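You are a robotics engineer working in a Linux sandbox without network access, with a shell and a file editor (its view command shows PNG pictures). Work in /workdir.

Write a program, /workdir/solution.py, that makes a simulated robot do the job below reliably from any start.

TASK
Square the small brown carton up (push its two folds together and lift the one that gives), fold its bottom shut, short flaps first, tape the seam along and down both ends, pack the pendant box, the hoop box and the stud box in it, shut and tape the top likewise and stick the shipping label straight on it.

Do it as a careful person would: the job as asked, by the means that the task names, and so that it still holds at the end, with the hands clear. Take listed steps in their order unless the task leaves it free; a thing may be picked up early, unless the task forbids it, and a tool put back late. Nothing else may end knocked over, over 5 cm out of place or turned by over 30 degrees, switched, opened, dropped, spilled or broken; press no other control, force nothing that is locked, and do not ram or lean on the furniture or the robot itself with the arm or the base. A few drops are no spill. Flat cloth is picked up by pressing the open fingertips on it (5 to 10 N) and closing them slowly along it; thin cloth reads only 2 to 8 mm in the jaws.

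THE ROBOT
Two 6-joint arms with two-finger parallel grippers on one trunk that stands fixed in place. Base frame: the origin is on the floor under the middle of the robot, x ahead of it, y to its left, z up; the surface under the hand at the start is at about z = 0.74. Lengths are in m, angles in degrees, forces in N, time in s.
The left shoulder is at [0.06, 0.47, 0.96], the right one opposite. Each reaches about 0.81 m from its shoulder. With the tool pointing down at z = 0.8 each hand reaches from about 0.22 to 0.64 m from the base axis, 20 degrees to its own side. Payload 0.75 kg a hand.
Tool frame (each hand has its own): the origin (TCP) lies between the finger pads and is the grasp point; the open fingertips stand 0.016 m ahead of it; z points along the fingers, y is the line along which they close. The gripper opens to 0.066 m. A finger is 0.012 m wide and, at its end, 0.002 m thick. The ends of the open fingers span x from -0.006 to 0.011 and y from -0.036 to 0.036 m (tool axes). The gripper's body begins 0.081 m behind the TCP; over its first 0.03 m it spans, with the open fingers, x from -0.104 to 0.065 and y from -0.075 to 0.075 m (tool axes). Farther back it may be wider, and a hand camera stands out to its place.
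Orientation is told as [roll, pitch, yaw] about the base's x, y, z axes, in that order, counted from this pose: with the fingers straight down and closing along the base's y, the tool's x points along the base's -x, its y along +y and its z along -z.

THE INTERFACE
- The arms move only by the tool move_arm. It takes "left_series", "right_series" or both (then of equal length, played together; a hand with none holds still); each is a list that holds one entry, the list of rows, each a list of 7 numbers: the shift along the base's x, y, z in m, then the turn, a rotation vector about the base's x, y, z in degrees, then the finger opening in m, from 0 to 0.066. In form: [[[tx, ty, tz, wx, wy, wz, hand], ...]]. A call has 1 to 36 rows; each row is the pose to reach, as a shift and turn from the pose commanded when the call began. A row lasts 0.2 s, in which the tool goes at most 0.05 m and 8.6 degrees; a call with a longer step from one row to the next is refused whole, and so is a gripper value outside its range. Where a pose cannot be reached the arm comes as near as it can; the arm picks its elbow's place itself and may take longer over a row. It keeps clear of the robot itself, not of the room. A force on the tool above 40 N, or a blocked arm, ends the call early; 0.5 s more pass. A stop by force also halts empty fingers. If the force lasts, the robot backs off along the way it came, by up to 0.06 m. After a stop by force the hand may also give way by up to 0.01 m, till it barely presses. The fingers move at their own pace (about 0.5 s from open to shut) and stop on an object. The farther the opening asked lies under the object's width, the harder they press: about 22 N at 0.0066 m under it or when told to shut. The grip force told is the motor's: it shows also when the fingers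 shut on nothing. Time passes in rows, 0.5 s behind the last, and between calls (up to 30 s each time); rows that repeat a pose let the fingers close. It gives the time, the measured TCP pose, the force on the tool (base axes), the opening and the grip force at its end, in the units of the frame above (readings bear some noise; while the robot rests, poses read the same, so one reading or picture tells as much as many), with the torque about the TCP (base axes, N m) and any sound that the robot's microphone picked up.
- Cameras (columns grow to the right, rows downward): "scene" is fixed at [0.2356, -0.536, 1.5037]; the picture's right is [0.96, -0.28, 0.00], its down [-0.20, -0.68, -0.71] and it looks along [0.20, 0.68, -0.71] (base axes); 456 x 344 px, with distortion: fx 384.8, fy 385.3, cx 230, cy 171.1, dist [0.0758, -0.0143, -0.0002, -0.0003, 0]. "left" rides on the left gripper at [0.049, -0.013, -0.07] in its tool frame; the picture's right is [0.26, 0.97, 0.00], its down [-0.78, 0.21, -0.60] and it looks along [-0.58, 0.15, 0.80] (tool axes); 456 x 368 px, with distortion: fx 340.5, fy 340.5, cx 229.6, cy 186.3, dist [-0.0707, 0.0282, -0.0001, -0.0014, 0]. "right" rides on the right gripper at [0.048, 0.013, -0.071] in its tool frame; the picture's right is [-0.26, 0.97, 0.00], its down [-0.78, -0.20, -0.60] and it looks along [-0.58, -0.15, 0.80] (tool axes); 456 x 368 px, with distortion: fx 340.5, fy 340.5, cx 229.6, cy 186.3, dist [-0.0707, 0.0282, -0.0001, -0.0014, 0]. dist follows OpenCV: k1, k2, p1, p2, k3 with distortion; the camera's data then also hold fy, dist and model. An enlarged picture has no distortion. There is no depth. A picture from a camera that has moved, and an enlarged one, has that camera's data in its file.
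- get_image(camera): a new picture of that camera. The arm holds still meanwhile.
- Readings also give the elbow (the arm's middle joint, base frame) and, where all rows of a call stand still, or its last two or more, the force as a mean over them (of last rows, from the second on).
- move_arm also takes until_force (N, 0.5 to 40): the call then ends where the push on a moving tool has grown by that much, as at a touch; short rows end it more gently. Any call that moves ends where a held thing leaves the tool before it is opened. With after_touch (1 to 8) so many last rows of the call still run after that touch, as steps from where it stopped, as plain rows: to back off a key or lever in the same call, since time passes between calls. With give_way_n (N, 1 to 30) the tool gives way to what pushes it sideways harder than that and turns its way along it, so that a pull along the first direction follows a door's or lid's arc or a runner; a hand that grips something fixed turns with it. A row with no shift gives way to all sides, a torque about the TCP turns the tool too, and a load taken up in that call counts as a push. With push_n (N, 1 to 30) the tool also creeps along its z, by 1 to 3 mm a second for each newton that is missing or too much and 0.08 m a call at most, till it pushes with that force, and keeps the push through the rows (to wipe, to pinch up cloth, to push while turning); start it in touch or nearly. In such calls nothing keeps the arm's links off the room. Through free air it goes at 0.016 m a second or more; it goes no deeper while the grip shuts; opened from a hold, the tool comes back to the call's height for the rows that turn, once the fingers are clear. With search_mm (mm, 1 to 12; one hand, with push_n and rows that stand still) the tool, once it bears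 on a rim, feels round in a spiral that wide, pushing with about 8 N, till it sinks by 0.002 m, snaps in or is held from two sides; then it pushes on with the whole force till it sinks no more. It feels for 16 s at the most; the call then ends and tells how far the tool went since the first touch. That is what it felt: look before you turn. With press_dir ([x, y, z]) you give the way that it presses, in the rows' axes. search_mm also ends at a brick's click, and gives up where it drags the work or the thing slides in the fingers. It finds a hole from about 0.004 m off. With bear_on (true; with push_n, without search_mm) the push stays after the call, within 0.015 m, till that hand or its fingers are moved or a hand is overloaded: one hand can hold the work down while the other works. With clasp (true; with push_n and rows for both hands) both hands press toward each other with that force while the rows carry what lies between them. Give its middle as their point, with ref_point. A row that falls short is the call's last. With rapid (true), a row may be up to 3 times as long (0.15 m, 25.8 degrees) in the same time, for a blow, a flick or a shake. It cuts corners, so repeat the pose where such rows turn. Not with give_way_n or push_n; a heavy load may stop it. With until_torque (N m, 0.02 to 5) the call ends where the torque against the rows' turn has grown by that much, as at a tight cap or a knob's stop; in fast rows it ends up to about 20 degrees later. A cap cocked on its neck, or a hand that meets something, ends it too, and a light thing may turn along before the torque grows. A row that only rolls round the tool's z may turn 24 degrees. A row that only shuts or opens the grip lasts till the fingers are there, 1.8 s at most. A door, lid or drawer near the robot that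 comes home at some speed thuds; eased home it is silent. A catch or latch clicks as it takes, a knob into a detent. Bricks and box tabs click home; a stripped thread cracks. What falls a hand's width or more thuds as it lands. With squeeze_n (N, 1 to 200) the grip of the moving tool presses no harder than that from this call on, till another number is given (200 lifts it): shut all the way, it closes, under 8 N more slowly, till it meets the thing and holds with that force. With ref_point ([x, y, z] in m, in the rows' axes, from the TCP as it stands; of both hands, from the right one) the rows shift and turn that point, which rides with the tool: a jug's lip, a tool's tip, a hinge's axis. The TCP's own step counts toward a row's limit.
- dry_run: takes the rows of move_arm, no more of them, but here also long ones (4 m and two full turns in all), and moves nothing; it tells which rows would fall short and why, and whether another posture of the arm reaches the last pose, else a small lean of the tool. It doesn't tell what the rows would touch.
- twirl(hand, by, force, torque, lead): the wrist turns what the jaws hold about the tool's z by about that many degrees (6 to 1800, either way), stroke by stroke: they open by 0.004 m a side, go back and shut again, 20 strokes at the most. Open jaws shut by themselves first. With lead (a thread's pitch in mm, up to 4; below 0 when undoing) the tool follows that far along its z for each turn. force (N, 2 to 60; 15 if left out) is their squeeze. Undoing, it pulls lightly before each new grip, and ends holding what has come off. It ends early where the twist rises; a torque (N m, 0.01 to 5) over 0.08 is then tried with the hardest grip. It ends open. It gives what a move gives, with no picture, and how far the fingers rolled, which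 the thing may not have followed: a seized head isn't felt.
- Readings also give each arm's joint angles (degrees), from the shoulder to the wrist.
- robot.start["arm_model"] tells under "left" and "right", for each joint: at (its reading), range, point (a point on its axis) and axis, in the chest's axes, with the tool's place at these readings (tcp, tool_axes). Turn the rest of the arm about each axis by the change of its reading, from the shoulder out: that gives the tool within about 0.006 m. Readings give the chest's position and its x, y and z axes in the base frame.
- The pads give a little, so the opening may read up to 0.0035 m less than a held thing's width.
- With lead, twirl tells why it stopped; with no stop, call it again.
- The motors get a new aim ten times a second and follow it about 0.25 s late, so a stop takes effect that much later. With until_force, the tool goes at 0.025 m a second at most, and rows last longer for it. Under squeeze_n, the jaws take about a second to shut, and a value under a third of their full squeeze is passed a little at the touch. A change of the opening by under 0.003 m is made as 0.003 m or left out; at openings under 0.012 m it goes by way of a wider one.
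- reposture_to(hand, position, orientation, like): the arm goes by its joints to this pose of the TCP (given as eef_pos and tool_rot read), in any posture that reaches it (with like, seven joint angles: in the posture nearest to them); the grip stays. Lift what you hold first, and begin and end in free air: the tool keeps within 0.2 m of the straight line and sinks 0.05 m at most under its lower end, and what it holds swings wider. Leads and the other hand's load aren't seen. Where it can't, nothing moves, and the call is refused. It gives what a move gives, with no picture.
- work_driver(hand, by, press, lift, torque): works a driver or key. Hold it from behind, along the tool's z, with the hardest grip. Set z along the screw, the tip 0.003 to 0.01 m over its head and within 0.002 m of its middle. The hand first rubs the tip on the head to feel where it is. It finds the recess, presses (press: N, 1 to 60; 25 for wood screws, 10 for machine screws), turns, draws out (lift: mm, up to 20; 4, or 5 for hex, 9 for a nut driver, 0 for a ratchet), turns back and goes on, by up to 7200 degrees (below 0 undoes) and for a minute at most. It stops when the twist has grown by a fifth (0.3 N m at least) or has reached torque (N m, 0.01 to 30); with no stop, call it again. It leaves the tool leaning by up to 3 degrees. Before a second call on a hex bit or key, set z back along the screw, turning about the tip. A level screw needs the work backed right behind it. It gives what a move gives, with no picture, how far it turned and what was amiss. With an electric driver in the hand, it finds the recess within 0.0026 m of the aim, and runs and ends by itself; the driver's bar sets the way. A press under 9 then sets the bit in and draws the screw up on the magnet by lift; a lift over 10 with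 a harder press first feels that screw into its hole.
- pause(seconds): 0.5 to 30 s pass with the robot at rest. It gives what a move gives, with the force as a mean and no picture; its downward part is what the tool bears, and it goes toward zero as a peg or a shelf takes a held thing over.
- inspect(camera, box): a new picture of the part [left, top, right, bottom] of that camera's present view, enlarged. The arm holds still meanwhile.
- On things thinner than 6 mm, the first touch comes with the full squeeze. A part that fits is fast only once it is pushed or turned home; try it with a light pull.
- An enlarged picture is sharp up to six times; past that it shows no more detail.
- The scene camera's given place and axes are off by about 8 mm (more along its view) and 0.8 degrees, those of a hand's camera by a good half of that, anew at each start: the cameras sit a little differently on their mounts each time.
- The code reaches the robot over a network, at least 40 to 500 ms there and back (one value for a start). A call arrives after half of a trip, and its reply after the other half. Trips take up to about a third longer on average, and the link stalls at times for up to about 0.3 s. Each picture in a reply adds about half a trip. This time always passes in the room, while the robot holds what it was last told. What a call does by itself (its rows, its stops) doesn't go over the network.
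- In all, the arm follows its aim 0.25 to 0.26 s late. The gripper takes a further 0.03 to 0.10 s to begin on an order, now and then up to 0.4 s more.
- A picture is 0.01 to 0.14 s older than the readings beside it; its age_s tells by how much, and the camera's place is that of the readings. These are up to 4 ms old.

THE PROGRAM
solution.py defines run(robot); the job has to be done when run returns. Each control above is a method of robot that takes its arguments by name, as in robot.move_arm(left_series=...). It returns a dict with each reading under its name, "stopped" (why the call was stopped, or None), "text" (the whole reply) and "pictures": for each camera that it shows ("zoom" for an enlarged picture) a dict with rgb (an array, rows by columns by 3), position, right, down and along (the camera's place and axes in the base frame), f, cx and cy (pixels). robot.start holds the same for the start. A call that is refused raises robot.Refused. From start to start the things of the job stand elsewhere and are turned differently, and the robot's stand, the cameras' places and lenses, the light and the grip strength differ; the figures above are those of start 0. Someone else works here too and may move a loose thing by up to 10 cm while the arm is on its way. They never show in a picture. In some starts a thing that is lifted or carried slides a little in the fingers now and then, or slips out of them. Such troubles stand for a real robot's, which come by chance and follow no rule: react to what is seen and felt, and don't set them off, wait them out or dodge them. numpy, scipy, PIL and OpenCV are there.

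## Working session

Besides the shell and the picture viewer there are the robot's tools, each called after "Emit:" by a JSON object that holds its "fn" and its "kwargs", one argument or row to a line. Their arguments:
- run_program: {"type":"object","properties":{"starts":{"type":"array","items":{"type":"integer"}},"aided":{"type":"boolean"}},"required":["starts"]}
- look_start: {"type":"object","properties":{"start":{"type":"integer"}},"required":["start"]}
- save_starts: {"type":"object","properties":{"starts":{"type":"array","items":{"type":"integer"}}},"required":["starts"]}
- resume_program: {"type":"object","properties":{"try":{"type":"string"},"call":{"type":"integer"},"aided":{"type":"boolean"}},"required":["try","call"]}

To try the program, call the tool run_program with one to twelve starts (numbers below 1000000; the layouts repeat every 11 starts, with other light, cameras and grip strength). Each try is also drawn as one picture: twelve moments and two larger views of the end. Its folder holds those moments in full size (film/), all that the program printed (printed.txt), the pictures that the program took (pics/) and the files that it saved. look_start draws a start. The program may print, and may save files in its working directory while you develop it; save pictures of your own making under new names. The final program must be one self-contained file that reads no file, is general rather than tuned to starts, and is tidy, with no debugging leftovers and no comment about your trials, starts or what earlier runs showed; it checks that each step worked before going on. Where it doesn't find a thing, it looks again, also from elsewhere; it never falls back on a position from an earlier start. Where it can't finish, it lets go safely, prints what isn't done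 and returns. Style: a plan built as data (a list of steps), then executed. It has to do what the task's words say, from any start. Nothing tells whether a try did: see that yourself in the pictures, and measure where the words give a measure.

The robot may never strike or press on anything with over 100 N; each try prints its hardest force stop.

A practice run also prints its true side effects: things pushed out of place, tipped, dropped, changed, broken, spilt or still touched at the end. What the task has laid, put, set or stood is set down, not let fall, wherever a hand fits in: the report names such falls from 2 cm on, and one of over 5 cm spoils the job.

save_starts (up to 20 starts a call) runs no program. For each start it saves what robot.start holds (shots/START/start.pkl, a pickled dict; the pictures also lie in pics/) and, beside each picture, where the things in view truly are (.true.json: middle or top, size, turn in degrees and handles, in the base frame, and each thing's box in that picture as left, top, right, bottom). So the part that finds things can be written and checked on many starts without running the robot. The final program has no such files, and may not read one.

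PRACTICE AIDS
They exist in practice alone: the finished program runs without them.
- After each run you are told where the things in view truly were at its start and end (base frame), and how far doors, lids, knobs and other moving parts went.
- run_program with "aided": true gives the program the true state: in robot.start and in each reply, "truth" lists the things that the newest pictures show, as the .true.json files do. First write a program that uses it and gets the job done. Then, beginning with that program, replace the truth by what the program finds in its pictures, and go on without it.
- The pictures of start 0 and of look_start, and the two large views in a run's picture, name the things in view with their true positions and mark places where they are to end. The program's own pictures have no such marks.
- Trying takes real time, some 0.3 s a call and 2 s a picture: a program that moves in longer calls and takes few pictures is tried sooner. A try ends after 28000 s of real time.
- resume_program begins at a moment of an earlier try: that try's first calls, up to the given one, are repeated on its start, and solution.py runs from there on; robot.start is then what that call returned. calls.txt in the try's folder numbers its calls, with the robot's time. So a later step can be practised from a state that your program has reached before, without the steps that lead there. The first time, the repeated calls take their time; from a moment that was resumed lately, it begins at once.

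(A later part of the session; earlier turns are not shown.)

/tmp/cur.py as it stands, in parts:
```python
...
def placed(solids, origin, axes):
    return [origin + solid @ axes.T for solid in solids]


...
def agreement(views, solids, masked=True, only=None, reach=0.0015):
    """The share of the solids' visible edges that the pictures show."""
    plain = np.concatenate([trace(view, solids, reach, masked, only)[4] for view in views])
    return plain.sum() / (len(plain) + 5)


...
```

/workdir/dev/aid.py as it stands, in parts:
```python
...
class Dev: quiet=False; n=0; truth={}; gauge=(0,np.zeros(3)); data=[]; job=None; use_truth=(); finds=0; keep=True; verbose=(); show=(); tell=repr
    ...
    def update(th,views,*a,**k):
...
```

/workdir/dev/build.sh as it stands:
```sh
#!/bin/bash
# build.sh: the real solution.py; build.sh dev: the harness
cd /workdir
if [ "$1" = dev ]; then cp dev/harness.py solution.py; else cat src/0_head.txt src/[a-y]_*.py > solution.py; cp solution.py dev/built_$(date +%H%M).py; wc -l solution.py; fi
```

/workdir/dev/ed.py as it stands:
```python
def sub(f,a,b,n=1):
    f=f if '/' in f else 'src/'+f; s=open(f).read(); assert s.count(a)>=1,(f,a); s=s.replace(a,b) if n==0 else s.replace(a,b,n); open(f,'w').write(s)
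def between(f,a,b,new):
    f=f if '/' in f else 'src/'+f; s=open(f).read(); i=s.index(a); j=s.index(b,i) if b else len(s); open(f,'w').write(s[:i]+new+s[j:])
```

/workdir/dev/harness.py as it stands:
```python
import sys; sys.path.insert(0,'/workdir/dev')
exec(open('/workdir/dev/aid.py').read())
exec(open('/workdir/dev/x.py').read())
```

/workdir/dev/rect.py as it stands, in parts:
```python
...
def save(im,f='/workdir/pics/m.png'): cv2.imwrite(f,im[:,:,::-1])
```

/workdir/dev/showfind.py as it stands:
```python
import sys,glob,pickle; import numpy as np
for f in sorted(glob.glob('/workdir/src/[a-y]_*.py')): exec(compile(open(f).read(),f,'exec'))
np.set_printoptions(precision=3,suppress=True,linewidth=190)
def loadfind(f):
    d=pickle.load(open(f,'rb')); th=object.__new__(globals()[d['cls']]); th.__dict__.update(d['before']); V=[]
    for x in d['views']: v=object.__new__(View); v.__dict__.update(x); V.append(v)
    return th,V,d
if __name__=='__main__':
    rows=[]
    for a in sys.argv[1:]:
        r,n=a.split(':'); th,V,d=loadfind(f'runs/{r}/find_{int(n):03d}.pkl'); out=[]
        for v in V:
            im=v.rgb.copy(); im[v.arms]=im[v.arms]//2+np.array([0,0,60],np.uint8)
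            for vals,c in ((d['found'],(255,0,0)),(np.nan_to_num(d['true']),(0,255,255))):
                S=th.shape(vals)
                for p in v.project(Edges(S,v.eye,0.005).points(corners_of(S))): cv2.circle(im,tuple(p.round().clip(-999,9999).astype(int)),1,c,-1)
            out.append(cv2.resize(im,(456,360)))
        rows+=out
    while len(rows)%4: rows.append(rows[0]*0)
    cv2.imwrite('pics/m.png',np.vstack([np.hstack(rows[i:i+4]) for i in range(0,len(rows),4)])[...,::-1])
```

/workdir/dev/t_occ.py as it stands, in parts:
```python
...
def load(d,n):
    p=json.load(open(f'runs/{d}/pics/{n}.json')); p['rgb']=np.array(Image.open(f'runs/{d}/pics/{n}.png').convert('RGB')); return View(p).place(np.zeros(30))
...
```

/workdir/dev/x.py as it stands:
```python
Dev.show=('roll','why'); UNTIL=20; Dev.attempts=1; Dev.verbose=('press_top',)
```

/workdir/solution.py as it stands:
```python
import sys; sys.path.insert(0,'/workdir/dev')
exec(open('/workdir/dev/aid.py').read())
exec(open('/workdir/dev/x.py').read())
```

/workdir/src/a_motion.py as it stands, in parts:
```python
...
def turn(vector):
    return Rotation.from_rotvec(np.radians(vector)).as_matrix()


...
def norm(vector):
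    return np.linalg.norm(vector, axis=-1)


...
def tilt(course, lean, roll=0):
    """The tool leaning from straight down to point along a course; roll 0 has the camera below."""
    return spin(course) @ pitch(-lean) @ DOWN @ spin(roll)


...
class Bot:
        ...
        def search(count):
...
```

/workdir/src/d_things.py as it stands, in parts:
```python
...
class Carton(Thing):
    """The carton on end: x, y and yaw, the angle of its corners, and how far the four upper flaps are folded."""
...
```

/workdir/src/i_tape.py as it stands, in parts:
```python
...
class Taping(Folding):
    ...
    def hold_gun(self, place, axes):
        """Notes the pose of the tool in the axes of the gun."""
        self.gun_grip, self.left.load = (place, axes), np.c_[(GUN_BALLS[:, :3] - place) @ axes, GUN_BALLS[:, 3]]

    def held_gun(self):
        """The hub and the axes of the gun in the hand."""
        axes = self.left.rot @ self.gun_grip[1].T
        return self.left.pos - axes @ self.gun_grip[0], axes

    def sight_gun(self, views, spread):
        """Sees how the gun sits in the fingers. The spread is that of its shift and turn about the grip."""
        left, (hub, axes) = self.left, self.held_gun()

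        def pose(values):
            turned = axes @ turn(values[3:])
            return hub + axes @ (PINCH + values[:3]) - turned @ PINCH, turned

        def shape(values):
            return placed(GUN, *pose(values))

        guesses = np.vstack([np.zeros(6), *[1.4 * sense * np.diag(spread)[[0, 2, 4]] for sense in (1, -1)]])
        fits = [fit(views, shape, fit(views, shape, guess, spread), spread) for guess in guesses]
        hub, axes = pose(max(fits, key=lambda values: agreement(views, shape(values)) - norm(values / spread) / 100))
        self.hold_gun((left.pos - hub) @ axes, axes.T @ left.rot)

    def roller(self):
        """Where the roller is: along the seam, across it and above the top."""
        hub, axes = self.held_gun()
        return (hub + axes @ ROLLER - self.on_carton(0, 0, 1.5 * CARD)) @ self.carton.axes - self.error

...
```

View /workdir/pics/m.png

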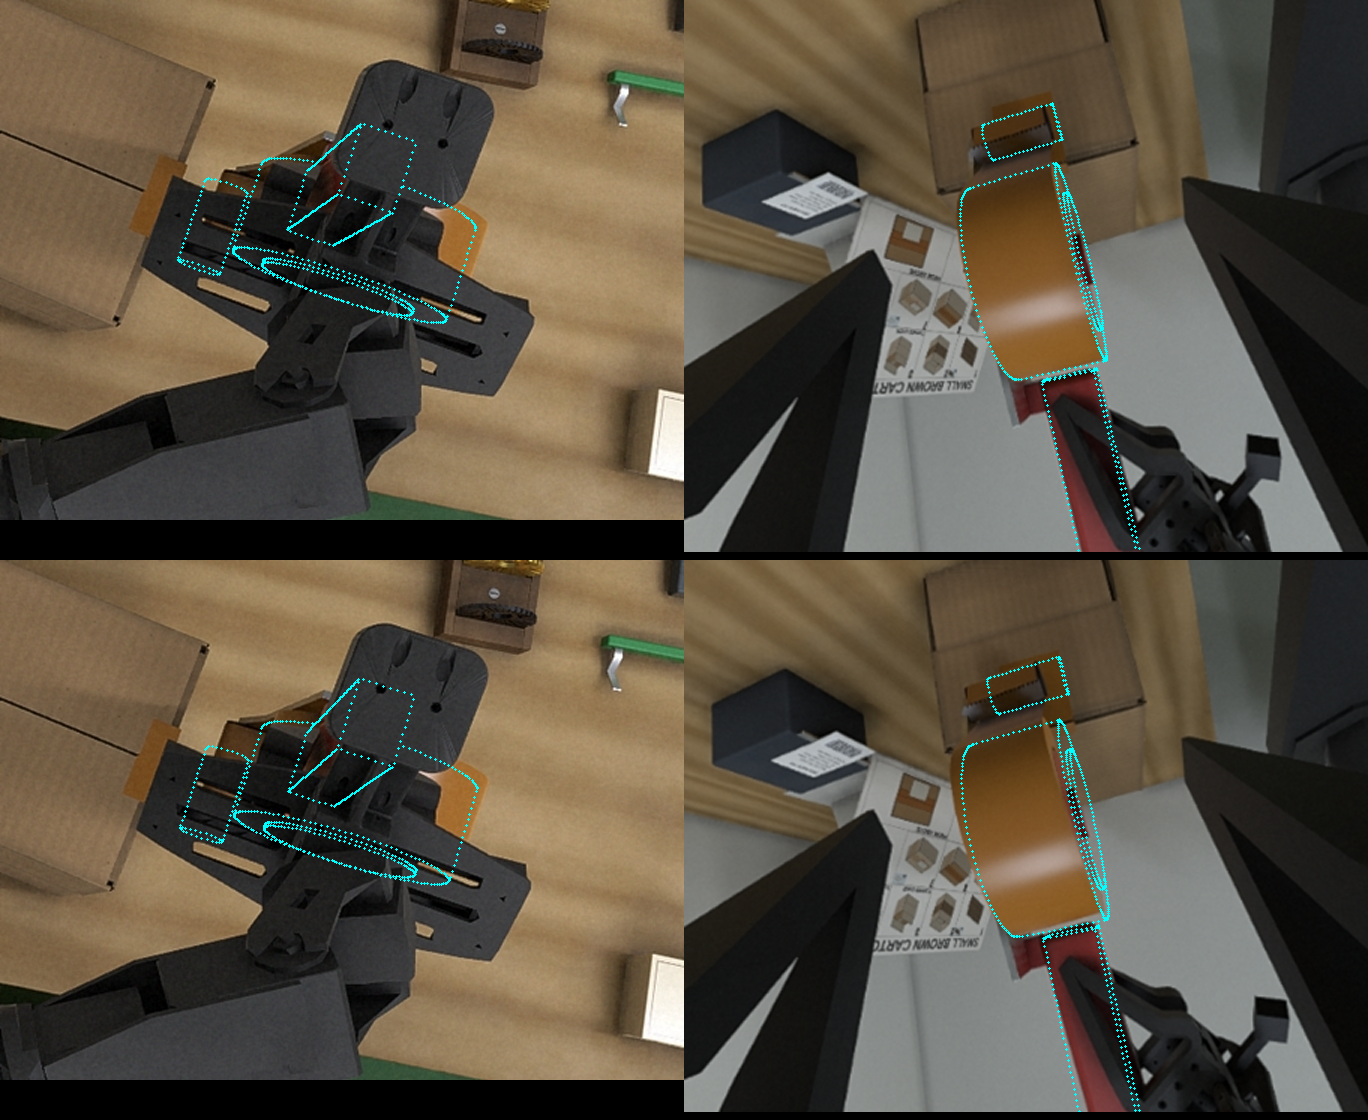

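```bash
cd /workdir && cat > dev/t_gun.py <<'E'
exec(open('dev/showfind.py').read().split("if __name__")[0])
import re,os,types
class L(Hand):
    pos=rot=None
    def __init__(s,q,sh): s.sign=1; s.shoulder=sh; s.pos,s.rot=s.fk(q)
def views(f):
    V=[]
    for x in pickle.load(open(f,'rb')): v=object.__new__(View); v.__dict__.update(x); V.append(v)
    return V
cases=[]
for log in sorted(glob.glob('runs/1[0-9][0-9]_start*/log.txt')):
    d=log[:-7]
    if int(d[5:8])<108: continue
    G=sorted(glob.glob(d+'gun_*.pkl'),key=lambda f:int(f.split('_')[-1][:-4])); S=[l for l in open(log) if 'sight grip' in l]
    M=sorted(glob.glob(d+'mark_14_*.pkl')+glob.glob(d+'mark_3[67]_*.pkl'),key=lambda f:float(f.split('_')[-3]))
    M=[m for m in (pickle.load(open(f,'rb')) for f in M) if len(m['left']['load']) and 'raise' in str(m.get('k')) or True]
    K=[int(l.split()[1]) for l in open(log) if l.startswith('==') and 'raise_gun' in l]
    M=[m for m in M if m['k'] in K]
    if not G or len(G)!=len(S) or len(M)*2!=len(G): continue
    for k,m in enumerate(M):
        c=object.__new__(Carton); c.__dict__.update(m['job']['carton'][2])
        true=np.array([int(x) for x in re.search(r'roller \[([^\]]*)\]',S[2*k+1]).group(1).split()])/1000
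        old=[int(x) for x in re.search(r'err \[([^\]]*)\]',S[2*k+1]).group(1).split()]
        V1,V2=views(G[2*k]),views(G[2*k+1]); v=V1[0]; q=v.q+m['errors'][6:12]
        h=L(v.q,np.array([.06,.47,.96])); p0=v.told[0]-h.rot@LENS; h2=L(q,np.array([.06,.47,.96])+p0-h.pos)
        cases.append((d[5:-1],c,true,old,V1,V2,h2))
def trial(case,f):
    name,c,true,old,V1,V2,h=case; J=object.__new__(Taping); J.left=h; J.carton=c
    J.hold_gun(PINCH - TIP * tilt(0, HANG, 180)[:, 2], tilt(0, HANG, 180)); f(J,V1,V2)
    return np.round(1000*(J.roller()-true)).astype(int)
def test(*fs):
    R=[]
    for case in cases:
        R.append([trial(case,f) for f in fs])
        if abs(np.array(R[-1])[1:,1]).max()>6 or len(case[5])>1: print(case[0],len(case[5]),case[3],*[r.tolist() for r in R[-1]])
    R=np.array(R); print(len(R),'mean',R.mean(0).round(1).tolist(),'sd',R.std(0).round(1).tolist())
def sight(J,views,spread,guesses):
    left,(hub,axes)=J.left,J.held_gun()
    def pose(values):
        turned = axes @ turn(values[3:]); return hub + axes @ (PINCH + values[:3]) - turned @ PINCH, turned
    shape=lambda values: placed(GUN,*pose(values))
    fits=[fit(views, shape, fit(views, shape, g, spread), spread) for g in guesses]
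    hub,axes=pose(max(fits, key=lambda values: agreement(views, shape(values)) - norm(values / spread) / 100))
    J.hold_gun((left.pos - hub) @ axes, axes.T @ left.rot)
A=[0.008, 0.002, 0.002, 3, 5, 4]; B=[0.003, 0.002, 0.005, 2, 2, 1]
def wide(B): return [np.array([0,0,z,0,t,0]) for z in (-.007,0,.007) for t in (-6,-3,0,3,6)]
test(lambda J,a,b:None, lambda J,a,b:(J.sight_gun(a,A),J.sight_gun(b,B)),
     lambda J,a,b:(J.sight_gun(a,A),sight(J,b,[0.003, 0.002, 0.005, 2, 4, 1],wide(B))))
E
time python3 dev/t_gun.py
```

```text
128_start1010 1 [-12, -22, 10] [-1, -17, 8] [-1, -26, 1] [-2, -14, 1]
128_start1010 1 [-8, -21, 8] [2, -16, -4] [-4, 1, -1] [-5, -13, 1]
128_start1010 1 [-5, 2, -1] [-2, -15, -4] [0, -11, -1] [-1, 3, -2]
128_start63 1 [-3, -5, -4] [-2, -9, -3] [-3, -6, -5] [-3, -7, -4]
129_start1010 2 [-8, -4, -3] [0, -13, -4] [-2, -4, -2] [-3, 3, -2]
129_start1010 2 [-5, -1, -2] [-1, -13, -2] [-1, 0, -1] [-1, -1, -2]
129_start1010 2 [-5, 0, -2] [-2, -21, -7] [-3, 0, -1] [-3, 0, -1]
130_start1010 2 [-3, -14, -2] [2, -21, 3] [4, -14, -2] [1, 3, -1]
23 mean [[0.7, -9.5, -4.3], [-1.5, -1.2, -2.7], [-1.9, 0.7, -2.7]] sd [[2.0, 7.2, 4.4], [2.8, 7.1, 1.5], [2.4, 5.1, 1.7]]
real	0m55.438s
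user	0m55.309s
sys	0m0.178s
```

```bash
cd /workdir && python3 - <<'E'
exec(open('dev/ed.py').read())
f='src/i_tape.py'
sub(f,"""        guesses = np.vstack([np.zeros(6), *[1.4 * sense * np.diag(spread)[[0, 2, 4]] for sense in (1, -1)]])
""","""        guesses = [np.multiply(spread, [shift, 0, shift, 0, swing, 0]) for shift in (-1.4, 0, 1.4) for swing in np.linspace(-1.5, 1.5, 5)]
""")
sub(f,"[0.003, 0.002, 0.005, 2, 2, 1]","[0.003, 0.002, 0.005, 2, 4, 1]")
s=open('dev/t_gun.py').read()
s=s[:s.index('test(lambda J,a,b:None')]+"B=[0.003, 0.002, 0.005, 2, 4, 1]\ntest(lambda J,a,b:J.sight_gun(a,A), lambda J,a,b:(J.sight_gun(a,A),J.sight_gun(b,B)), lambda J,a,b:J.sight_gun(b,[0.006, 0.002, 0.005, 2, 5, 2]))\n"
open('dev/t_gun.py','w').write(s)
E
time python3 dev/t_gun.py; echo "UNTIL=99" > dev/x.py; python3 dev/fake.py 3 2>&1 | tail -12
```

```text
128_start1010 1 [-12, -22, 10] [0, -32, 4] [-3, 0, 5] [-9, -21, 16]
128_start63 1 [-3, -5, -4] [-2, -3, -3] [-4, -7, -3] [-3, 4, -11]
129_start1010 2 [-8, -4, -3] [-1, -17, -1] [-2, 3, -2] [-3, 3, -1]
129_start1010 2 [-5, -1, -2] [-1, -15, -1] [-1, -1, -1] [-3, 0, -1]
129_start1010 2 [-5, 0, -2] [-3, -14, -3] [-3, 0, -1] [-5, 0, -2]
130_start1010 2 [-3, -14, -2] [2, -25, 3] [0, 2, -1] [-2, 3, 0]
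23 mean [[0.1, -7.5, -2.5], [-1.9, 1.5, -2.0], [-2.8, 1.7, -2.6]] sd [[2.2, 10.9, 2.6], [2.1, 2.6, 2.4], [2.3, 5.2, 4.7]]
-- 3 edge 0.230 tip [ 0.565 -0.042] leaflet 0.62 display 0.47
   fold_near_flap {'fold_near_flap:120 arms 4-0': 5}
   start_tape {'roll:164 arms 14-7': 1, 'roll:164 arms 17-7': -3, 'roll:164 arms 17-5': -17, 'roll:164 arms 15-7': -7}
   run_tape {'let_top_go:154 arms 17-5': -12, 'let_top_go:154 arms 14-9': 3}
   fold_near_flap {'fold_near_flap:120 arms 9-0': 4, 'fold_near_flap:120 arms 4-0': 3}
   hold_top {'let_top_go:154 arms 9-19': -5, 'press_top:127 arms 9-19': 1}
   start_tape {'roll:164 arms 17-7': 0, 'roll:164 arms 17-5': -10, 'roll:164 arms 15-7': -3}
   run_tape {'let_top_go:154 arms 17-5': -4, 'let_top_go:154 r stand': -1}
   end_tape {'let_top_go:154 r stand': -16}
END t 0
   calls 643 rows 1806 pics 112 35s
real	1m27.839s
user	1m27.748s
sys	0m0.130s
```

```bash
cd /workdir && dev/build.sh && wc -l solution.py && head -12 solution.py
```

```text
2268 solution.py
2268 solution.py
"""Sets a flat carton up, tapes its bottom, packs three boxes in it, tapes its top and labels it.

The hand cameras first look at the table from many sides, which tells the errors of the joints and the cameras.
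Things are found by fitting their edges to the pictures. PLAN, at the end, lists the steps of the job.
"""
import contextlib
import copy
import functools
import itertools
import re

import cv2
```

Emit:
{"fn": "run_program", "kwargs": {
  "starts": [1012,1013,1014,1015,1016,1017]
}}

```text
start 1012: the program ran to its end; ended at 1161 s after 829 calls; force stops 0; side effects: none; picture: runs/131_start1012/film.png
truly, at the start (base frame, m): pendant box middle [0.341, -0.163, 0.757], turned 95.0 degrees; small brown carton inside top [0.482, 0.287, 0.818], turned -123.0 degrees; hoop box middle [0.337, -0.034, 0.757], turned -151.0 degrees; stud box middle [0.439, -0.151, 0.757], turned 72.0 degrees; shipping label middle [0.536, -0.062, 0.815], turned -85.0 degrees; small brown carton back bottom flap middle [0.364, 0.185, 0.751], turned to 0.0 degrees (shut 90.0, open 0.0); label feeder middle [0.574, -0.058, 0.777], turned -85.0 degrees; small brown carton back wall middle [0.434, 0.14, 0.751], turned to 178.0 degrees (shut 90.0, open 0.0); small brown carton right wall middle [0.421, 0.119, 0.744], turned to 2.0 degrees (shut 90.0, open 0.0); small brown carton right top flap middle [0.488, 0.075, 0.744], turned to -0.0 degrees (shut 90.0, open 0.0); small brown carton back top flap middle [0.505, 0.095, 0.751], turned to 0.0 degrees (shut 90.0, open 0.0); black fan pendant middle [0.555, -0.315, 0.77], turned -90.0 degrees; small brown carton front bottom flap middle [0.445, 0.311, 0.742], turned to 0.0 degrees (shut 90.0, open 0.0); small brown carton left bottom flap middle [0.462, 0.33, 0.748], turned to 0.0 degrees (shut 90.0, open 0.0); gold fan pendant middle [0.591, -0.315, 0.77], turned -90.0 degrees; small brown carton left wall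 middle [0.529, 0.287, 0.748], turned to 2.0 degrees (shut 90.0, open 0.0)
truly, at the end (base frame, m): shipping label middle [0.354, 0.129, 0.835], turned -12.0 degrees; red tape gun middle [0.468, 0.503, 0.769], turned 18.0 degrees; small brown carton left wall middle [0.413, 0.222, 0.787], turned to 89.5 degrees (shut 90.0, open 0.0); small brown carton left top flap middle [0.405, 0.185, 0.829], turned to 89.9 degrees (shut 90.0, open 0.0); small brown carton back top flap middle [0.354, 0.13, 0.833], turned to 90.2 degrees (shut 90.0, open 0.0); small brown carton back wall middle [0.317, 0.138, 0.787], turned to 90.5 degrees (shut 90.0, open 0.0); small brown carton front top flap middle [0.43, 0.115, 0.833], turned to 90.2 degrees (shut 90.0, open 0.0)
truly, parts that move: small brown carton back bottom flap turns from 90 (shut) to 0 (open) degrees: 0 at the start, -0.4 to 90.3 on the way, 90 at the end; small brown carton back wall turns from 90 (shut) to 0 (open) degrees: 178 at the start, 45 to 178 on the way, 90.5 at the end; small brown carton right wall turns from 90 (shut) to 0 (open) degrees: 2 at the start, 2 to 135 on the way, 89.5 at the end; small brown carton right top flap turns from 90 (shut) to 0 (open) degrees: -0 at the start, -0 to 95.2 on the way, 89.9 at the end; small brown carton back top flap turns from 90 (shut) to 0 (open) degrees: 0 at the start, -0.9 to 90.3 on the way, 90.2 at the end; small brown carton front bottom flap turns from 90 (shut) to 0 (open) degrees: 0 at the start, -0.9 to 90.3 on the way, 90 at the end; small brown carton left bottom flap turns from 90 (shut) to 0 (open) degrees: 0 at the start, 0 to 95.5 on the way, 89.7 at the end; small brown carton left wall turns from 90 (shut) to 0 (open) degrees: 2 at the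 start, 2 to 135 on the way, 89.5 at the end

start 1013: the program ran to its end; ended at 1475 s after 825 calls; force stops 0; side effects: none; picture: runs/131_start1013/film.png
truly, at the start (base frame, m): small brown carton middle [0.415, 0.256, 0.742], turned -82.0 degrees; pendant box middle [0.272, -0.022, 0.757], turned 99.0 degrees; small brown carton inside top [0.376, 0.25, 0.818], turned -82.0 degrees; hoop box middle [0.381, -0.129, 0.757], turned -95.0 degrees; stud box middle [0.269, -0.157, 0.757], turned 151.0 degrees; shipping label middle [0.536, -0.104, 0.815], turned -77.0 degrees; small brown carton right bottom flap middle [0.362, 0.071, 0.744], turned to -0.0 degrees (shut 90.0, open 0.0); small brown carton back bottom flap middle [0.354, 0.095, 0.751], turned to 0.0 degrees (shut 90.0, open 0.0); small brown carton left bottom flap middle [0.332, 0.269, 0.748], turned to 0.0 degrees (shut 90.0, open 0.0); small brown carton front bottom flap middle [0.332, 0.243, 0.742], turned to 0.0 degrees (shut 90.0, open 0.0); small brown carton left wall middle [0.412, 0.28, 0.748], turned to 2.0 degrees (shut 90.0, open 0.0); label feeder middle [0.573, -0.095, 0.777], turned -77.0 degrees; small brown carton right wall middle [0.441, 0.082, 0.744], turned to 2.0 degrees (shut 90.0, open 0.0); small brown carton back wall middle [0.437, 0.107, 0.751], turned to 178.0 degrees (shut 90.0, open 0.0); small brown carton left top flap middle [0.491, 0.292, 0.748], turned to 0.0 degrees (shut 90.0, open 0.0); small brown carton front top flap middle [0.498, 0.268, 0.742], turned to 0.0 degrees (shut 90.0, open 0.0)
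truly, at the end (base frame, m): small brown carton middle [0.468, 0.099, 0.787], turned -102.0 degrees; shipping label middle [0.358, 0.124, 0.835], turned -12.0 degrees; red tape gun middle [0.408, 0.505, 0.769], turned 16.0 degrees; small brown carton left wall middle [0.413, 0.214, 0.787], turned to 89.7 degrees (shut 90.0, open 0.0); small brown carton back top flap middle [0.355, 0.121, 0.833], turned to 90.2 degrees (shut 90.0, open 0.0); small brown carton back wall middle [0.318, 0.129, 0.787], turned to 90.3 degrees (shut 90.0, open 0.0); hook bar middle [0.497, -0.52, 0.748], turned -90.0 degrees; small brown carton front top flap middle [0.431, 0.107, 0.833], turned to 90.1 degrees (shut 90.0, open 0.0)
truly, parts that move: small brown carton right bottom flap turns from 90 (shut) to 0 (open) degrees: -0 at the start, -0 to 95.1 on the way, 89.7 at the end; small brown carton back bottom flap turns from 90 (shut) to 0 (open) degrees: 0 at the start, 0 to 90.3 on the way, 90 at the end; small brown carton left bottom flap turns from 90 (shut) to 0 (open) degrees: 0 at the start, 0 to 95.9 on the way, 89.7 at the end; small brown carton front bottom flap turns from 90 (shut) to 0 (open) degrees: 0 at the start, -0.8 to 90.3 on the way, 90 at the end; small brown carton left wall turns from 90 (shut) to 0 (open) degrees: 2 at the start, 2 to 135 on the way, 89.7 at the end; small brown carton right wall turns from 90 (shut) to 0 (open) degrees: 2 at the start, 2 to 135 on the way, 89.7 at the end; small brown carton back wall turns from 90 (shut) to 0 (open) degrees: 178 at the start, 45 to 178 on the way, 90.3 at the end; small brown carton left top flap turns from 90 (shut) to 0 (open) degrees: 0 at the start, 0 to 96.3 on the way, 89.9 at the end
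pack: the pendant box is not in the hand

start 1014: the program ran to its end; ended at 1465 s after 856 calls; force stops 0; side effects: none; picture: runs/131_start1014/film.png
truly, at the start (base frame, m): small brown carton middle [0.449, 0.245, 0.742], turned -64.0 degrees; pendant box middle [0.477, -0.169, 0.757], turned 6.0 degrees; small brown carton inside top [0.413, 0.228, 0.819], turned -64.0 degrees; hoop box middle [0.354, 0.016, 0.757], turned -90.0 degrees; stud box middle [0.539, -0.058, 0.757], turned -76.0 degrees; shipping label middle [0.619, -0.081, 0.815], turned -91.0 degrees; small brown carton left bottom flap middle [0.366, 0.233, 0.748], turned to 0.0 degrees (shut 90.0, open 0.0); small brown carton front bottom flap middle [0.373, 0.209, 0.742], turned to -0.0 degrees (shut 90.0, open 0.0); small brown carton left wall middle [0.438, 0.268, 0.748], turned to 2.0 degrees (shut 90.0, open 0.0); small brown carton back bottom flap middle [0.438, 0.074, 0.751], turned to 0.0 degrees (shut 90.0, open 0.0); small brown carton back wall middle [0.514, 0.11, 0.751], turned to 178.0 degrees (shut 90.0, open 0.0); small brown carton left top flap middle [0.51, 0.303, 0.748], turned to 0.0 degrees (shut 90.0, open 0.0); small brown carton front top flap middle [0.524, 0.282, 0.742], turned to -0.0 degrees (shut 90.0, open 0.0); small brown carton back top flap middle [0.589, 0.147, 0.751], turned to 0.0 degrees (shut 90.0, open 0.0); label feeder middle [0.657, -0.082, 0.777], turned -91.0 degrees; black fan pendant middle [0.605, -0.315, 0.77], turned -90.0 degrees
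truly, at the end (base frame, m): small brown carton middle [0.497, 0.1, 0.787], turned -103.0 degrees; shipping label middle [0.388, 0.127, 0.835], turned -15.0 degrees; red tape gun middle [0.503, 0.506, 0.769], turned 16.0 degrees; small brown carton left wall middle [0.445, 0.216, 0.787], turned to 89.6 degrees (shut 90.0, open 0.0); small brown carton left top flap middle [0.437, 0.179, 0.829], turned to 89.9 degrees (shut 90.0, open 0.0); small brown carton back top flap middle [0.385, 0.126, 0.833], turned to 90.3 degrees (shut 90.0, open 0.0); small brown carton back wall middle [0.347, 0.134, 0.787], turned to 90.4 degrees (shut 90.0, open 0.0)
truly, parts that move: small brown carton left bottom flap turns from 90 (shut) to 0 (open) degrees: 0 at the start, 0 to 97.2 on the way, 89.7 at the end; small brown carton front bottom flap turns from 90 (shut) to 0 (open) degrees: -0 at the start, -0 to 90.3 on the way, 90 at the end; small brown carton left wall turns from 90 (shut) to 0 (open) degrees: 2 at the start, 2 to 135 on the way, 89.6 at the end; small brown carton back bottom flap turns from 90 (shut) to 0 (open) degrees: 0 at the start, 0 to 90.3 on the way, 90 at the end; small brown carton back wall turns from 90 (shut) to 0 (open) degrees: 178 at the start, 45 to 178 on the way, 90.4 at the end; small brown carton left top flap turns from 90 (shut) to 0 (open) degrees: 0 at the start, 0 to 95.2 on the way, 89.9 at the end; small brown carton front top flap turns from 90 (shut) to 0 (open) degrees: -0 at the start, -1.4 to 90.3 on the way, 90.2 at the end; small brown carton back top flap turns from 90 (shut) to 0 (open) degrees: 0 at the start, -1.4 to 90.3 on the way, 90.3 at the end

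start 1015: the program ran to its end; ended at 1343 s after 846 calls; force stops 0; side effects: none; picture: runs/131_start1015/film.png
truly, at the start (base frame, m): pendant box middle [0.304, -0.074, 0.757], turned 21.0 degrees; small brown carton inside top [0.486, 0.291, 0.819], turned -127.0 degrees; hoop box middle [0.433, -0.074, 0.757], turned -76.0 degrees; stud box middle [0.525, -0.069, 0.757], turned 97.0 degrees; shipping label middle [0.609, -0.041, 0.815], turned -96.0 degrees; small brown carton back bottom flap middle [0.36, 0.198, 0.751], turned to 0.0 degrees (shut 90.0, open 0.0); small brown carton front bottom flap middle [0.45, 0.317, 0.742], turned to -0.0 degrees (shut 90.0, open 0.0); small brown carton right bottom flap middle [0.348, 0.175, 0.744], turned to -0.0 degrees (shut 90.0, open 0.0); small brown carton left bottom flap middle [0.469, 0.335, 0.748], turned to 0.0 degrees (shut 90.0, open 0.0); small brown carton back wall middle [0.427, 0.147, 0.751], turned to 178.0 degrees (shut 90.0, open 0.0); small brown carton right wall middle [0.412, 0.127, 0.744], turned to 2.0 degrees (shut 90.0, open 0.0); small brown carton left wall middle [0.532, 0.287, 0.748], turned to 2.0 degrees (shut 90.0, open 0.0); small brown carton back top flap middle [0.494, 0.097, 0.751], turned to 0.0 degrees (shut 90.0, open 0.0); small brown carton right top flap middle [0.476, 0.079, 0.744], turned to -0.0 degrees (shut 90.0, open 0.0); small brown carton front top flap middle [0.584, 0.217, 0.742], turned to -0.0 degrees (shut 90.0, open 0.0); small brown carton left top flap middle [0.596, 0.239, 0.748], turned to 0.0 degrees (shut 90.0, open 0.0)
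truly, at the end (base frame, m): small brown carton middle [0.467, 0.118, 0.787], turned -91.0 degrees; shipping label middle [0.35, 0.119, 0.835], turned 3.0 degrees; red tape gun middle [0.454, 0.506, 0.769], turned 15.0 degrees; small brown carton left wall middle [0.391, 0.221, 0.787], turned to 89.4 degrees (shut 90.0, open 0.0); small brown carton left top flap middle [0.391, 0.182, 0.829], turned to 89.8 degrees (shut 90.0, open 0.0); small brown carton back top flap middle [0.352, 0.119, 0.833], turned to 90.2 degrees (shut 90.0, open 0.0); small brown carton back wall middle [0.313, 0.119, 0.787], turned to 90.6 degrees (shut 90.0, open 0.0); small brown carton front top flap middle [0.429, 0.119, 0.833], turned to 90.1 degrees (shut 90.0, open 0.0)
truly, parts that move: small brown carton back bottom flap turns from 90 (shut) to 0 (open) degrees: 0 at the start, -0.1 to 90.3 on the way, 90 at the end; small brown carton front bottom flap turns from 90 (shut) to 0 (open) degrees: -0 at the start, -1.6 to 90.3 on the way, 90 at the end; small brown carton right bottom flap turns from 90 (shut) to 0 (open) degrees: -0 at the start, -0 to 96.8 on the way, 89.7 at the end; small brown carton left bottom flap turns from 90 (shut) to 0 (open) degrees: 0 at the start, 0 to 96.4 on the way, 89.7 at the end; small brown carton back wall turns from 90 (shut) to 0 (open) degrees: 178 at the start, 45 to 178 on the way, 90.6 at the end; small brown carton right wall turns from 90 (shut) to 0 (open) degrees: 2 at the start, 2 to 135 on the way, 89.4 at the end; small brown carton left wall turns from 90 (shut) to 0 (open) degrees: 2 at the start, 2 to 135 on the way, 89.4 at the end; small brown carton back top flap turns from 90 (shut) to 0 (open) degrees: 0 at the start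, -0.5 to 90.3 on the way, 90.2 at the end

start 1016: the program ran to its end; ended at 1400 s after 937 calls; force stops 0; side effects: none; picture: runs/131_start1016/film.png
truly, at the start (base frame, m): pendant box middle [0.44, 0.081, 0.757], turned 13.0 degrees; small brown carton inside top [0.391, 0.392, 0.818], turned -127.0 degrees; hoop box middle [0.287, -0.03, 0.757], turned 49.0 degrees; stud box middle [0.482, -0.109, 0.757], turned 145.0 degrees; shipping label middle [0.594, 0.054, 0.815], turned -101.0 degrees; hook bar middle [0.497, -0.42, 0.748], turned -90.0 degrees; small brown carton left bottom flap middle [0.374, 0.436, 0.748], turned to 0.0 degrees (shut 90.0, open 0.0); small brown carton front bottom flap middle [0.356, 0.418, 0.742], turned to 0.0 degrees (shut 90.0, open 0.0); small brown carton left wall middle [0.438, 0.388, 0.748], turned to 2.0 degrees (shut 90.0, open 0.0); small brown carton back bottom flap middle [0.266, 0.298, 0.751], turned to 0.0 degrees (shut 90.0, open 0.0); small brown carton back wall middle [0.333, 0.248, 0.751], turned to 178.0 degrees (shut 90.0, open 0.0); rack foot middle [0.605, -0.42, 0.859], turned -90.0 degrees; small brown carton left top flap middle [0.502, 0.341, 0.748], turned to 0.0 degrees (shut 90.0, open 0.0); small brown carton front top flap middle [0.49, 0.318, 0.742], turned to 0.0 degrees (shut 90.0, open 0.0); small brown carton back top flap middle [0.401, 0.198, 0.751], turned to 0.0 degrees (shut 90.0, open 0.0); small brown carton right top flap middle [0.383, 0.18, 0.744], turned to -0.0 degrees (shut 90.0, open 0.0)
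truly, at the end (base frame, m): small brown carton middle [0.479, -0.059, 0.787], turned -90.0 degrees; shipping label middle [0.362, -0.06, 0.835], turned 178.0 degrees; red tape gun middle [0.422, 0.607, 0.769], turned 3.0 degrees
truly, parts that move: small brown carton left bottom flap turns from 90 (shut) to 0 (open) degrees: 0 at the start, 0 to 94.1 on the way, 89.7 at the end; small brown carton front bottom flap turns from 90 (shut) to 0 (open) degrees: 0 at the start, -0.1 to 90.3 on the way, 90 at the end; small brown carton left wall turns from 90 (shut) to 0 (open) degrees: 2 at the start, 2 to 135 on the way, 89.7 at the end; small brown carton back bottom flap turns from 90 (shut) to 0 (open) degrees: 0 at the start, -0.1 to 90.3 on the way, 90 at the end; small brown carton back wall turns from 90 (shut) to 0 (open) degrees: 178 at the start, 45 to 178 on the way, 90.3 at the end; small brown carton left top flap turns from 90 (shut) to 0 (open) degrees: 0 at the start, 0 to 95.2 on the way, 89.8 at the end; small brown carton front top flap turns from 90 (shut) to 0 (open) degrees: 0 at the start, -1 to 90.4 on the way, 90.1 at the end; small brown carton back top flap turns from 90 (shut) to 0 (open) degrees: 0 at the start, -0.3 to 90.3 on the way, 90.2 at the end

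start 1017: the program ran to its end; ended at 1199 s after 828 calls; force stops 0; side effects: none; picture: runs/131_start1017/film.png
truly, at the start (base frame, m): pendant box middle [0.284, -0.09, 0.757], turned -120.0 degrees; small brown carton inside top [0.28, 0.275, 0.818], turned -90.0 degrees; hoop box middle [0.411, -0.108, 0.757], turned -145.0 degrees; stud box middle [0.503, 0.13, 0.757], turned 129.0 degrees; shipping label middle [0.513, -0.05, 0.815], turned -90.0 degrees; small brown carton left wall middle [0.32, 0.3, 0.748], turned to 2.0 degrees (shut 90.0, open 0.0); small brown carton left top flap middle [0.4, 0.3, 0.748], turned to 0.0 degrees (shut 90.0, open 0.0); small brown carton left bottom flap middle [0.24, 0.3, 0.748], turned to 0.0 degrees (shut 90.0, open 0.0); small brown carton front top flap middle [0.404, 0.275, 0.742], turned to 0.0 degrees (shut 90.0, open 0.0); small brown carton right wall middle [0.32, 0.1, 0.744], turned to 2.0 degrees (shut 90.0, open 0.0); small brown carton back wall middle [0.32, 0.125, 0.751], turned to 178.0 degrees (shut 90.0, open 0.0); small brown carton back bottom flap middle [0.236, 0.125, 0.751], turned to 0.0 degrees (shut 90.0, open 0.0); small brown carton right top flap middle [0.4, 0.1, 0.744], turned to -0.0 degrees (shut 90.0, open 0.0); small brown carton back top flap middle [0.404, 0.125, 0.751], turned to 0.0 degrees (shut 90.0, open 0.0); red tape gun middle [0.354, 0.504, 0.769], turned 10.0 degrees; label feeder middle [0.551, -0.05, 0.777], turned -90.0 degrees
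truly, at the end (base frame, m): small brown carton middle [0.472, 0.108, 0.787], turned -103.0 degrees; shipping label middle [0.36, 0.132, 0.835], turned -13.0 degrees; red tape gun middle [0.369, 0.506, 0.769], turned 17.0 degrees; small brown carton left wall middle [0.419, 0.221, 0.787], turned to 87.5 degrees (shut 90.0, open 0.0); small brown carton left top flap middle [0.412, 0.184, 0.829], turned to 89.9 degrees (shut 90.0, open 0.0); hook bar middle [0.447, -0.52, 0.748], turned -90.0 degrees; small brown carton back top flap middle [0.358, 0.128, 0.833], turned to 90.2 degrees (shut 90.0, open 0.0); small brown carton back wall middle [0.321, 0.137, 0.787], turned to 92.5 degrees (shut 90.0, open 0.0); small brown carton front top flap middle [0.435, 0.116, 0.833], turned to 90.2 degrees (shut 90.0, open 0.0); small brown carton back bottom flap middle [0.358, 0.128, 0.742], turned to 90.0 degrees (shut 90.0, open 0.0)
truly, parts that move: small brown carton left wall turns from 90 (shut) to 0 (open) degrees: 2 at the start, 2 to 135 on the way, 87.5 at the end; small brown carton left top flap turns from 90 (shut) to 0 (open) degrees: 0 at the start, 0 to 93.5 on the way, 89.9 at the end; small brown carton left bottom flap turns from 90 (shut) to 0 (open) degrees: 0 at the start, 0 to 93.8 on the way, 89.7 at the end; small brown carton front top flap turns from 90 (shut) to 0 (open) degrees: 0 at the start, -0.7 to 90.3 on the way, 90.2 at the end; small brown carton right wall turns from 90 (shut) to 0 (open) degrees: 2 at the start, 2 to 135 on the way, 87.5 at the end; small brown carton back wall turns from 90 (shut) to 0 (open) degrees: 178 at the start, 45 to 178 on the way, 92.5 at the end; small brown carton back bottom flap turns from 90 (shut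) to 0 (open) degrees: 0 at the start, 0 to 90.3 on the way, 90 at the end; small brown carton right top flap turns from 90 (shut) to 0 (open) degrees: -0 at the start, -0 to 93.7 on the way, 89.9 at the end
take_gun: stopped in row 8 (left hand): the held thing left the tool; the commanded pose is now the measured one
```

```bash
cd /workdir && cat dev/mont.py && for s in 1012 1013 1014 1015 1016 1017; do echo "$s: $(cat runs/131_start$s/printed.txt | cut -c1-150)"; done; ls runs/131_start1012/film; ls runs/131_start1012/pics | tail -12
```

```text
import sys,glob
from PIL import Image, ImageDraw
def mont(fs,cols=3,out='/workdir/pics/m.png',scale=1.0):
    ims=[Image.open(f).convert('RGB') for f in fs]
    W=int(max(i.width for i in ims)*scale);H=int(max(i.height for i in ims)*scale)
    cols=min(cols,len(ims))
    im=Image.new('RGB',(W*cols,H*((len(ims)+cols-1)//cols)))
    for k,(f,i) in enumerate(zip(fs,ims)):
        i=i.resize((int(i.width*scale),int(i.height*scale)),Image.LANCZOS)
        ImageDraw.Draw(i).text((3,3),f.split('/')[-1][:-4],fill=(255,255,0))
        im.paste(i,((k%cols)*W,(k//cols)*H))
    im.save(out)
if __name__=='__main__':
    mont(sys.argv[3:],int(sys.argv[1]),scale=float(sys.argv[2]))
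1012: 
1013: pack: the pendant box is not in the hand
1014: 
1015: 
1016: 
1017: take_gun: stopped in row 8 (left hand): the held thing left the tool; the commanded pose is now the measured one
00_0s.png
01_28s.png
02_74s.png
03_140s.png
04_195s.png
05_270s.png
06_414s.png
07_570s.png
08_704s.png
09_825s.png
10_1019s.png
11_1161s.png
831_right.json
831_right.png
844_zoom.json
844_zoom.png
845_right.json
845_right.png
854_zoom.json
854_zoom.png
886_zoom.json
886_zoom.png
887_zoom.json
887_zoom.png
```

```bash
cd /workdir && cat > dev/judge.py <<'E'
"""one row a try: the bottom after taping, the packed carton, the top after taping, the label"""
import sys,glob,json,numpy as np
from PIL import Image, ImageDraw
rows=[]
for d in sorted(sum([glob.glob('runs/'+a) for a in sys.argv[1:]],[])):
    Z=[]
    for f in sorted(glob.glob(d+'/pics/*_zoom.json'),key=lambda f:int(f.split('/')[-1].split('_')[0])):
        p=json.load(open(f)); w,h=Image.open(f[:-4]+'png').size
        r=np.array(p['along'])+np.array(p['right'])*(w/2-p['cx'])/p['f']+np.array(p['down'])*(h/2-p['cy'])/p['f']
        t=np.array(p['position'])+r*(0.81-p['position'][2])/r[2]
        Z.append((f[:-4]+'png','g' if t[1]>0.36 else 'b' if t[1]<-0.24 else 'c'))
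    Z=Z[4:]; k=''.join(z[1] for z in Z)
    before=[i for i in range(len(k)-1) if k[i:i+2]=='cg']
    last_box=k.rfind('b') if k.rfind('b')>len(k)/3 else before[-2]-8
    first=[i for i in before if i<last_box]; pick=[first[-1] if first else 0,last_box+1,before[-1],len(k)-1]
    rows.append((d,[Z[min(i,len(Z)-1)][0] for i in pick]))
W,H=400,300; im=Image.new('RGB',(4*W,H*len(rows)))
for j,(d,fs) in enumerate(rows):
    for i,f in enumerate(fs):
        x=Image.open(f).convert('RGB').resize((W,H),Image.LANCZOS); ImageDraw.Draw(x).text((3,3),d[5:]+' '+f.split('/')[-1][:-4],fill=(255,255,0)); im.paste(x,(i*W,j*H))
im.save('pics/m.png')
E
python3 dev/judge.py '131_*'
```

```text
(no output)
```

View /workdir/pics/m.png

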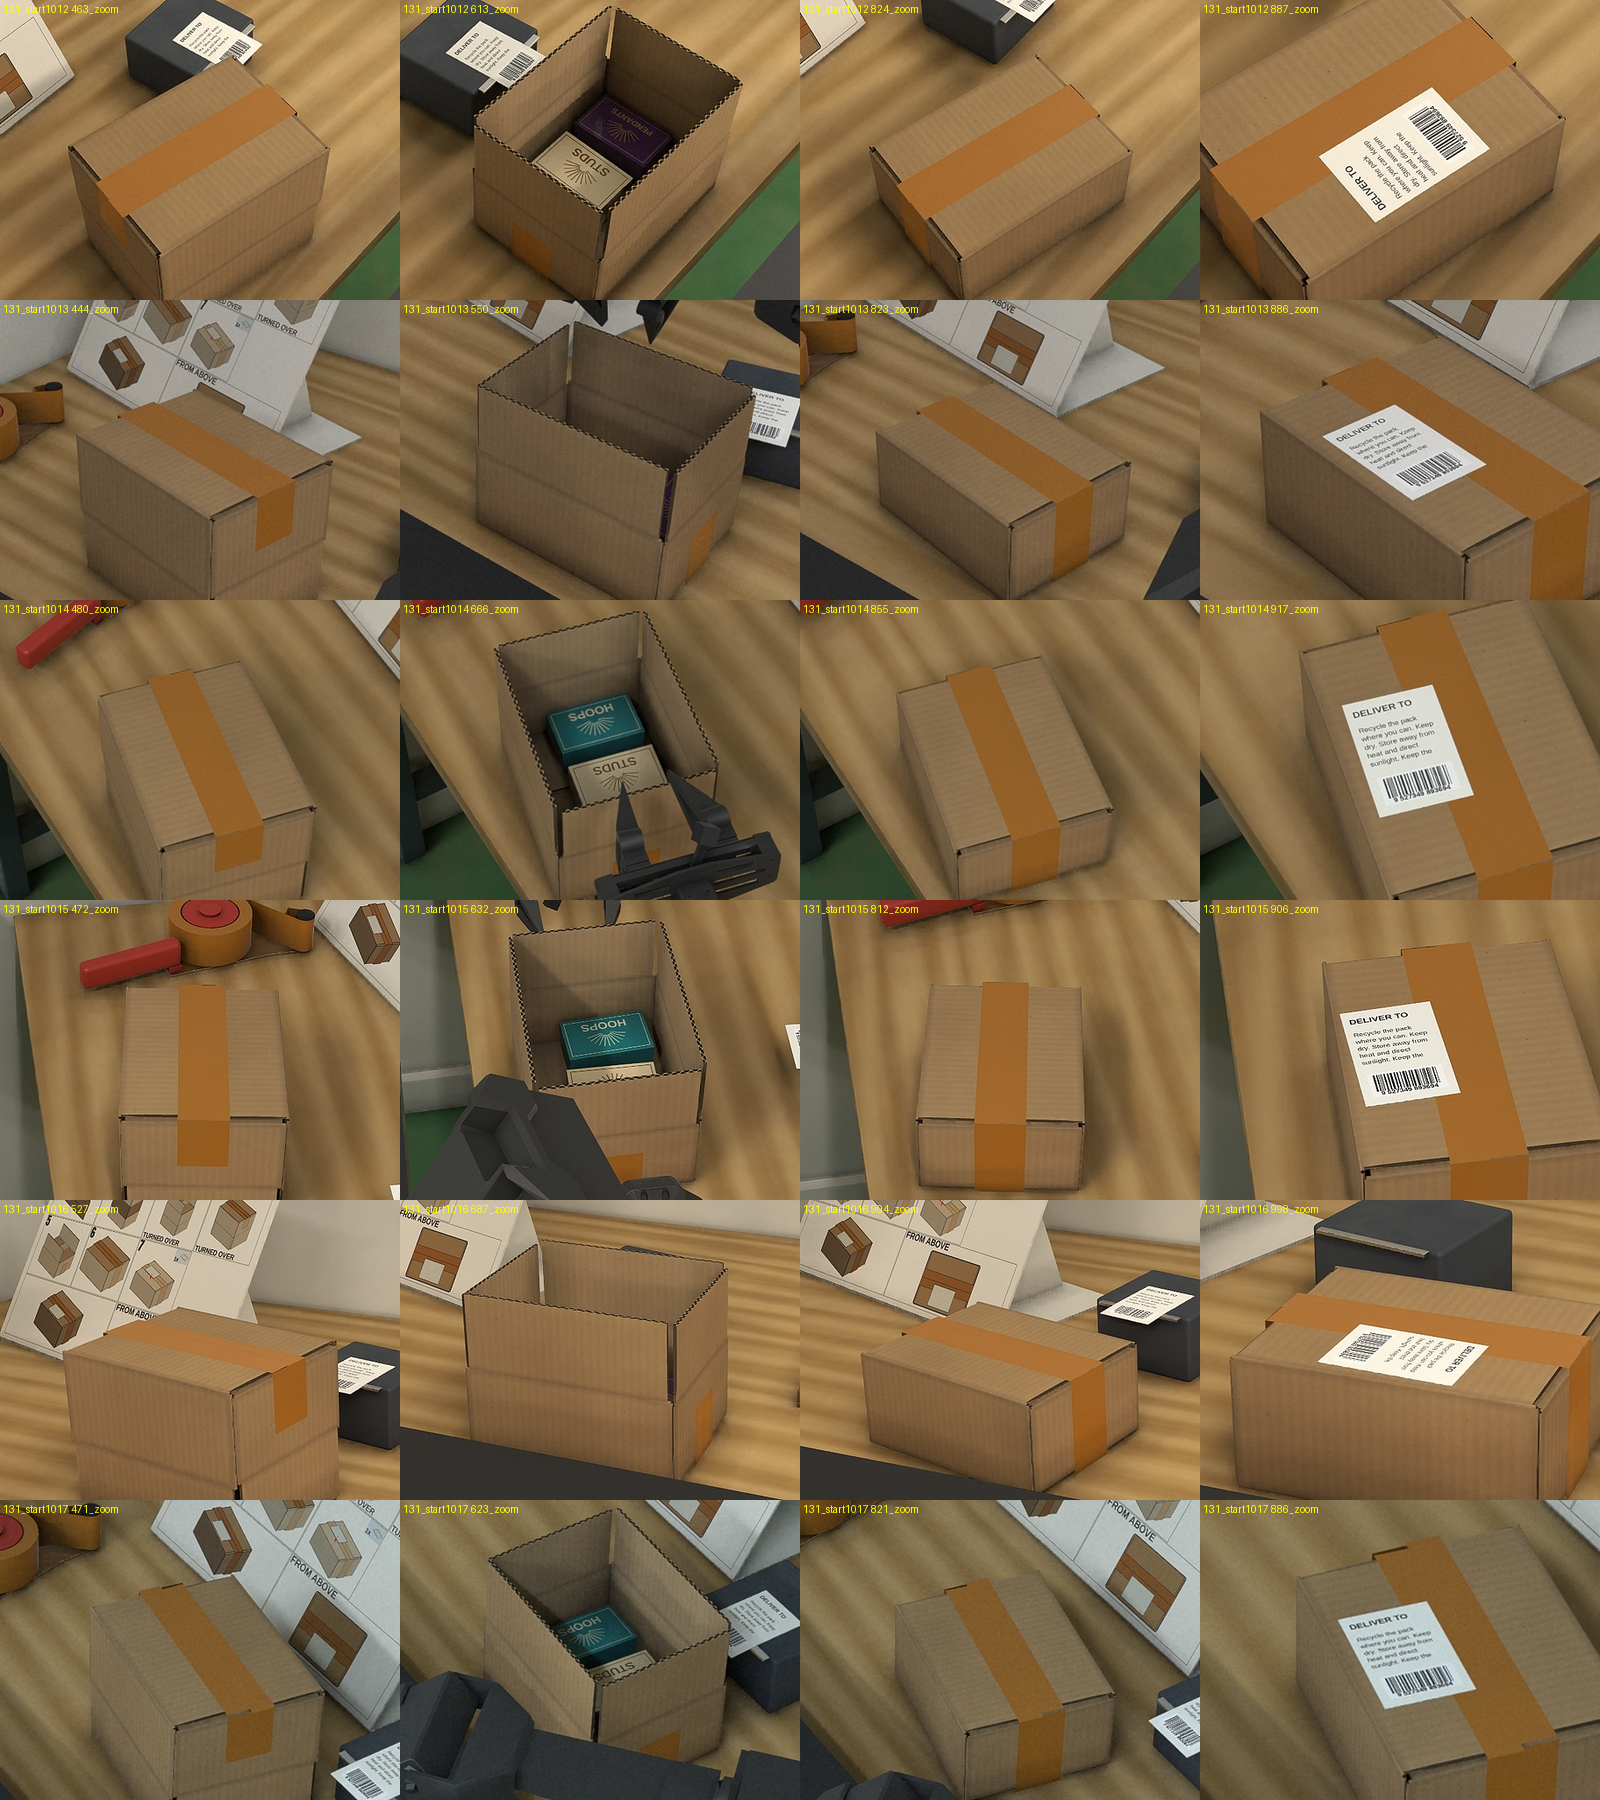

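```bash
cd /workdir && ls runs/131_start1017/pics | grep -E "^(4[6-9][0-9]|8[0-9][0-9]).*png" | tr '\n' ' '; python3 - <<'E'
from PIL import Image
d='runs/131_start1017/pics/'
a=Image.open(d+'886_zoom.png').crop((150,0,330,135)).resize((720,540),Image.LANCZOS)
b=Image.open(d+'471_zoom.png').crop((120,70,260,175)).resize((720,540),Image.LANCZOS)
im=Image.new('RGB',(1440,540)); im.paste(a,(0,0)); im.paste(b,(720,0)); im.save('pics/m.png')
E
```

```text
471_zoom.png 472_zoom.png 473_left.png 480_zoom.png 494_zoom.png 495_left.png 496_right.png 821_zoom.png 822_zoom.png 823_left.png 829_zoom.png 830_right.png 843_zoom.png 852_zoom.png 885_zoom.png 886_zoom.png 
```

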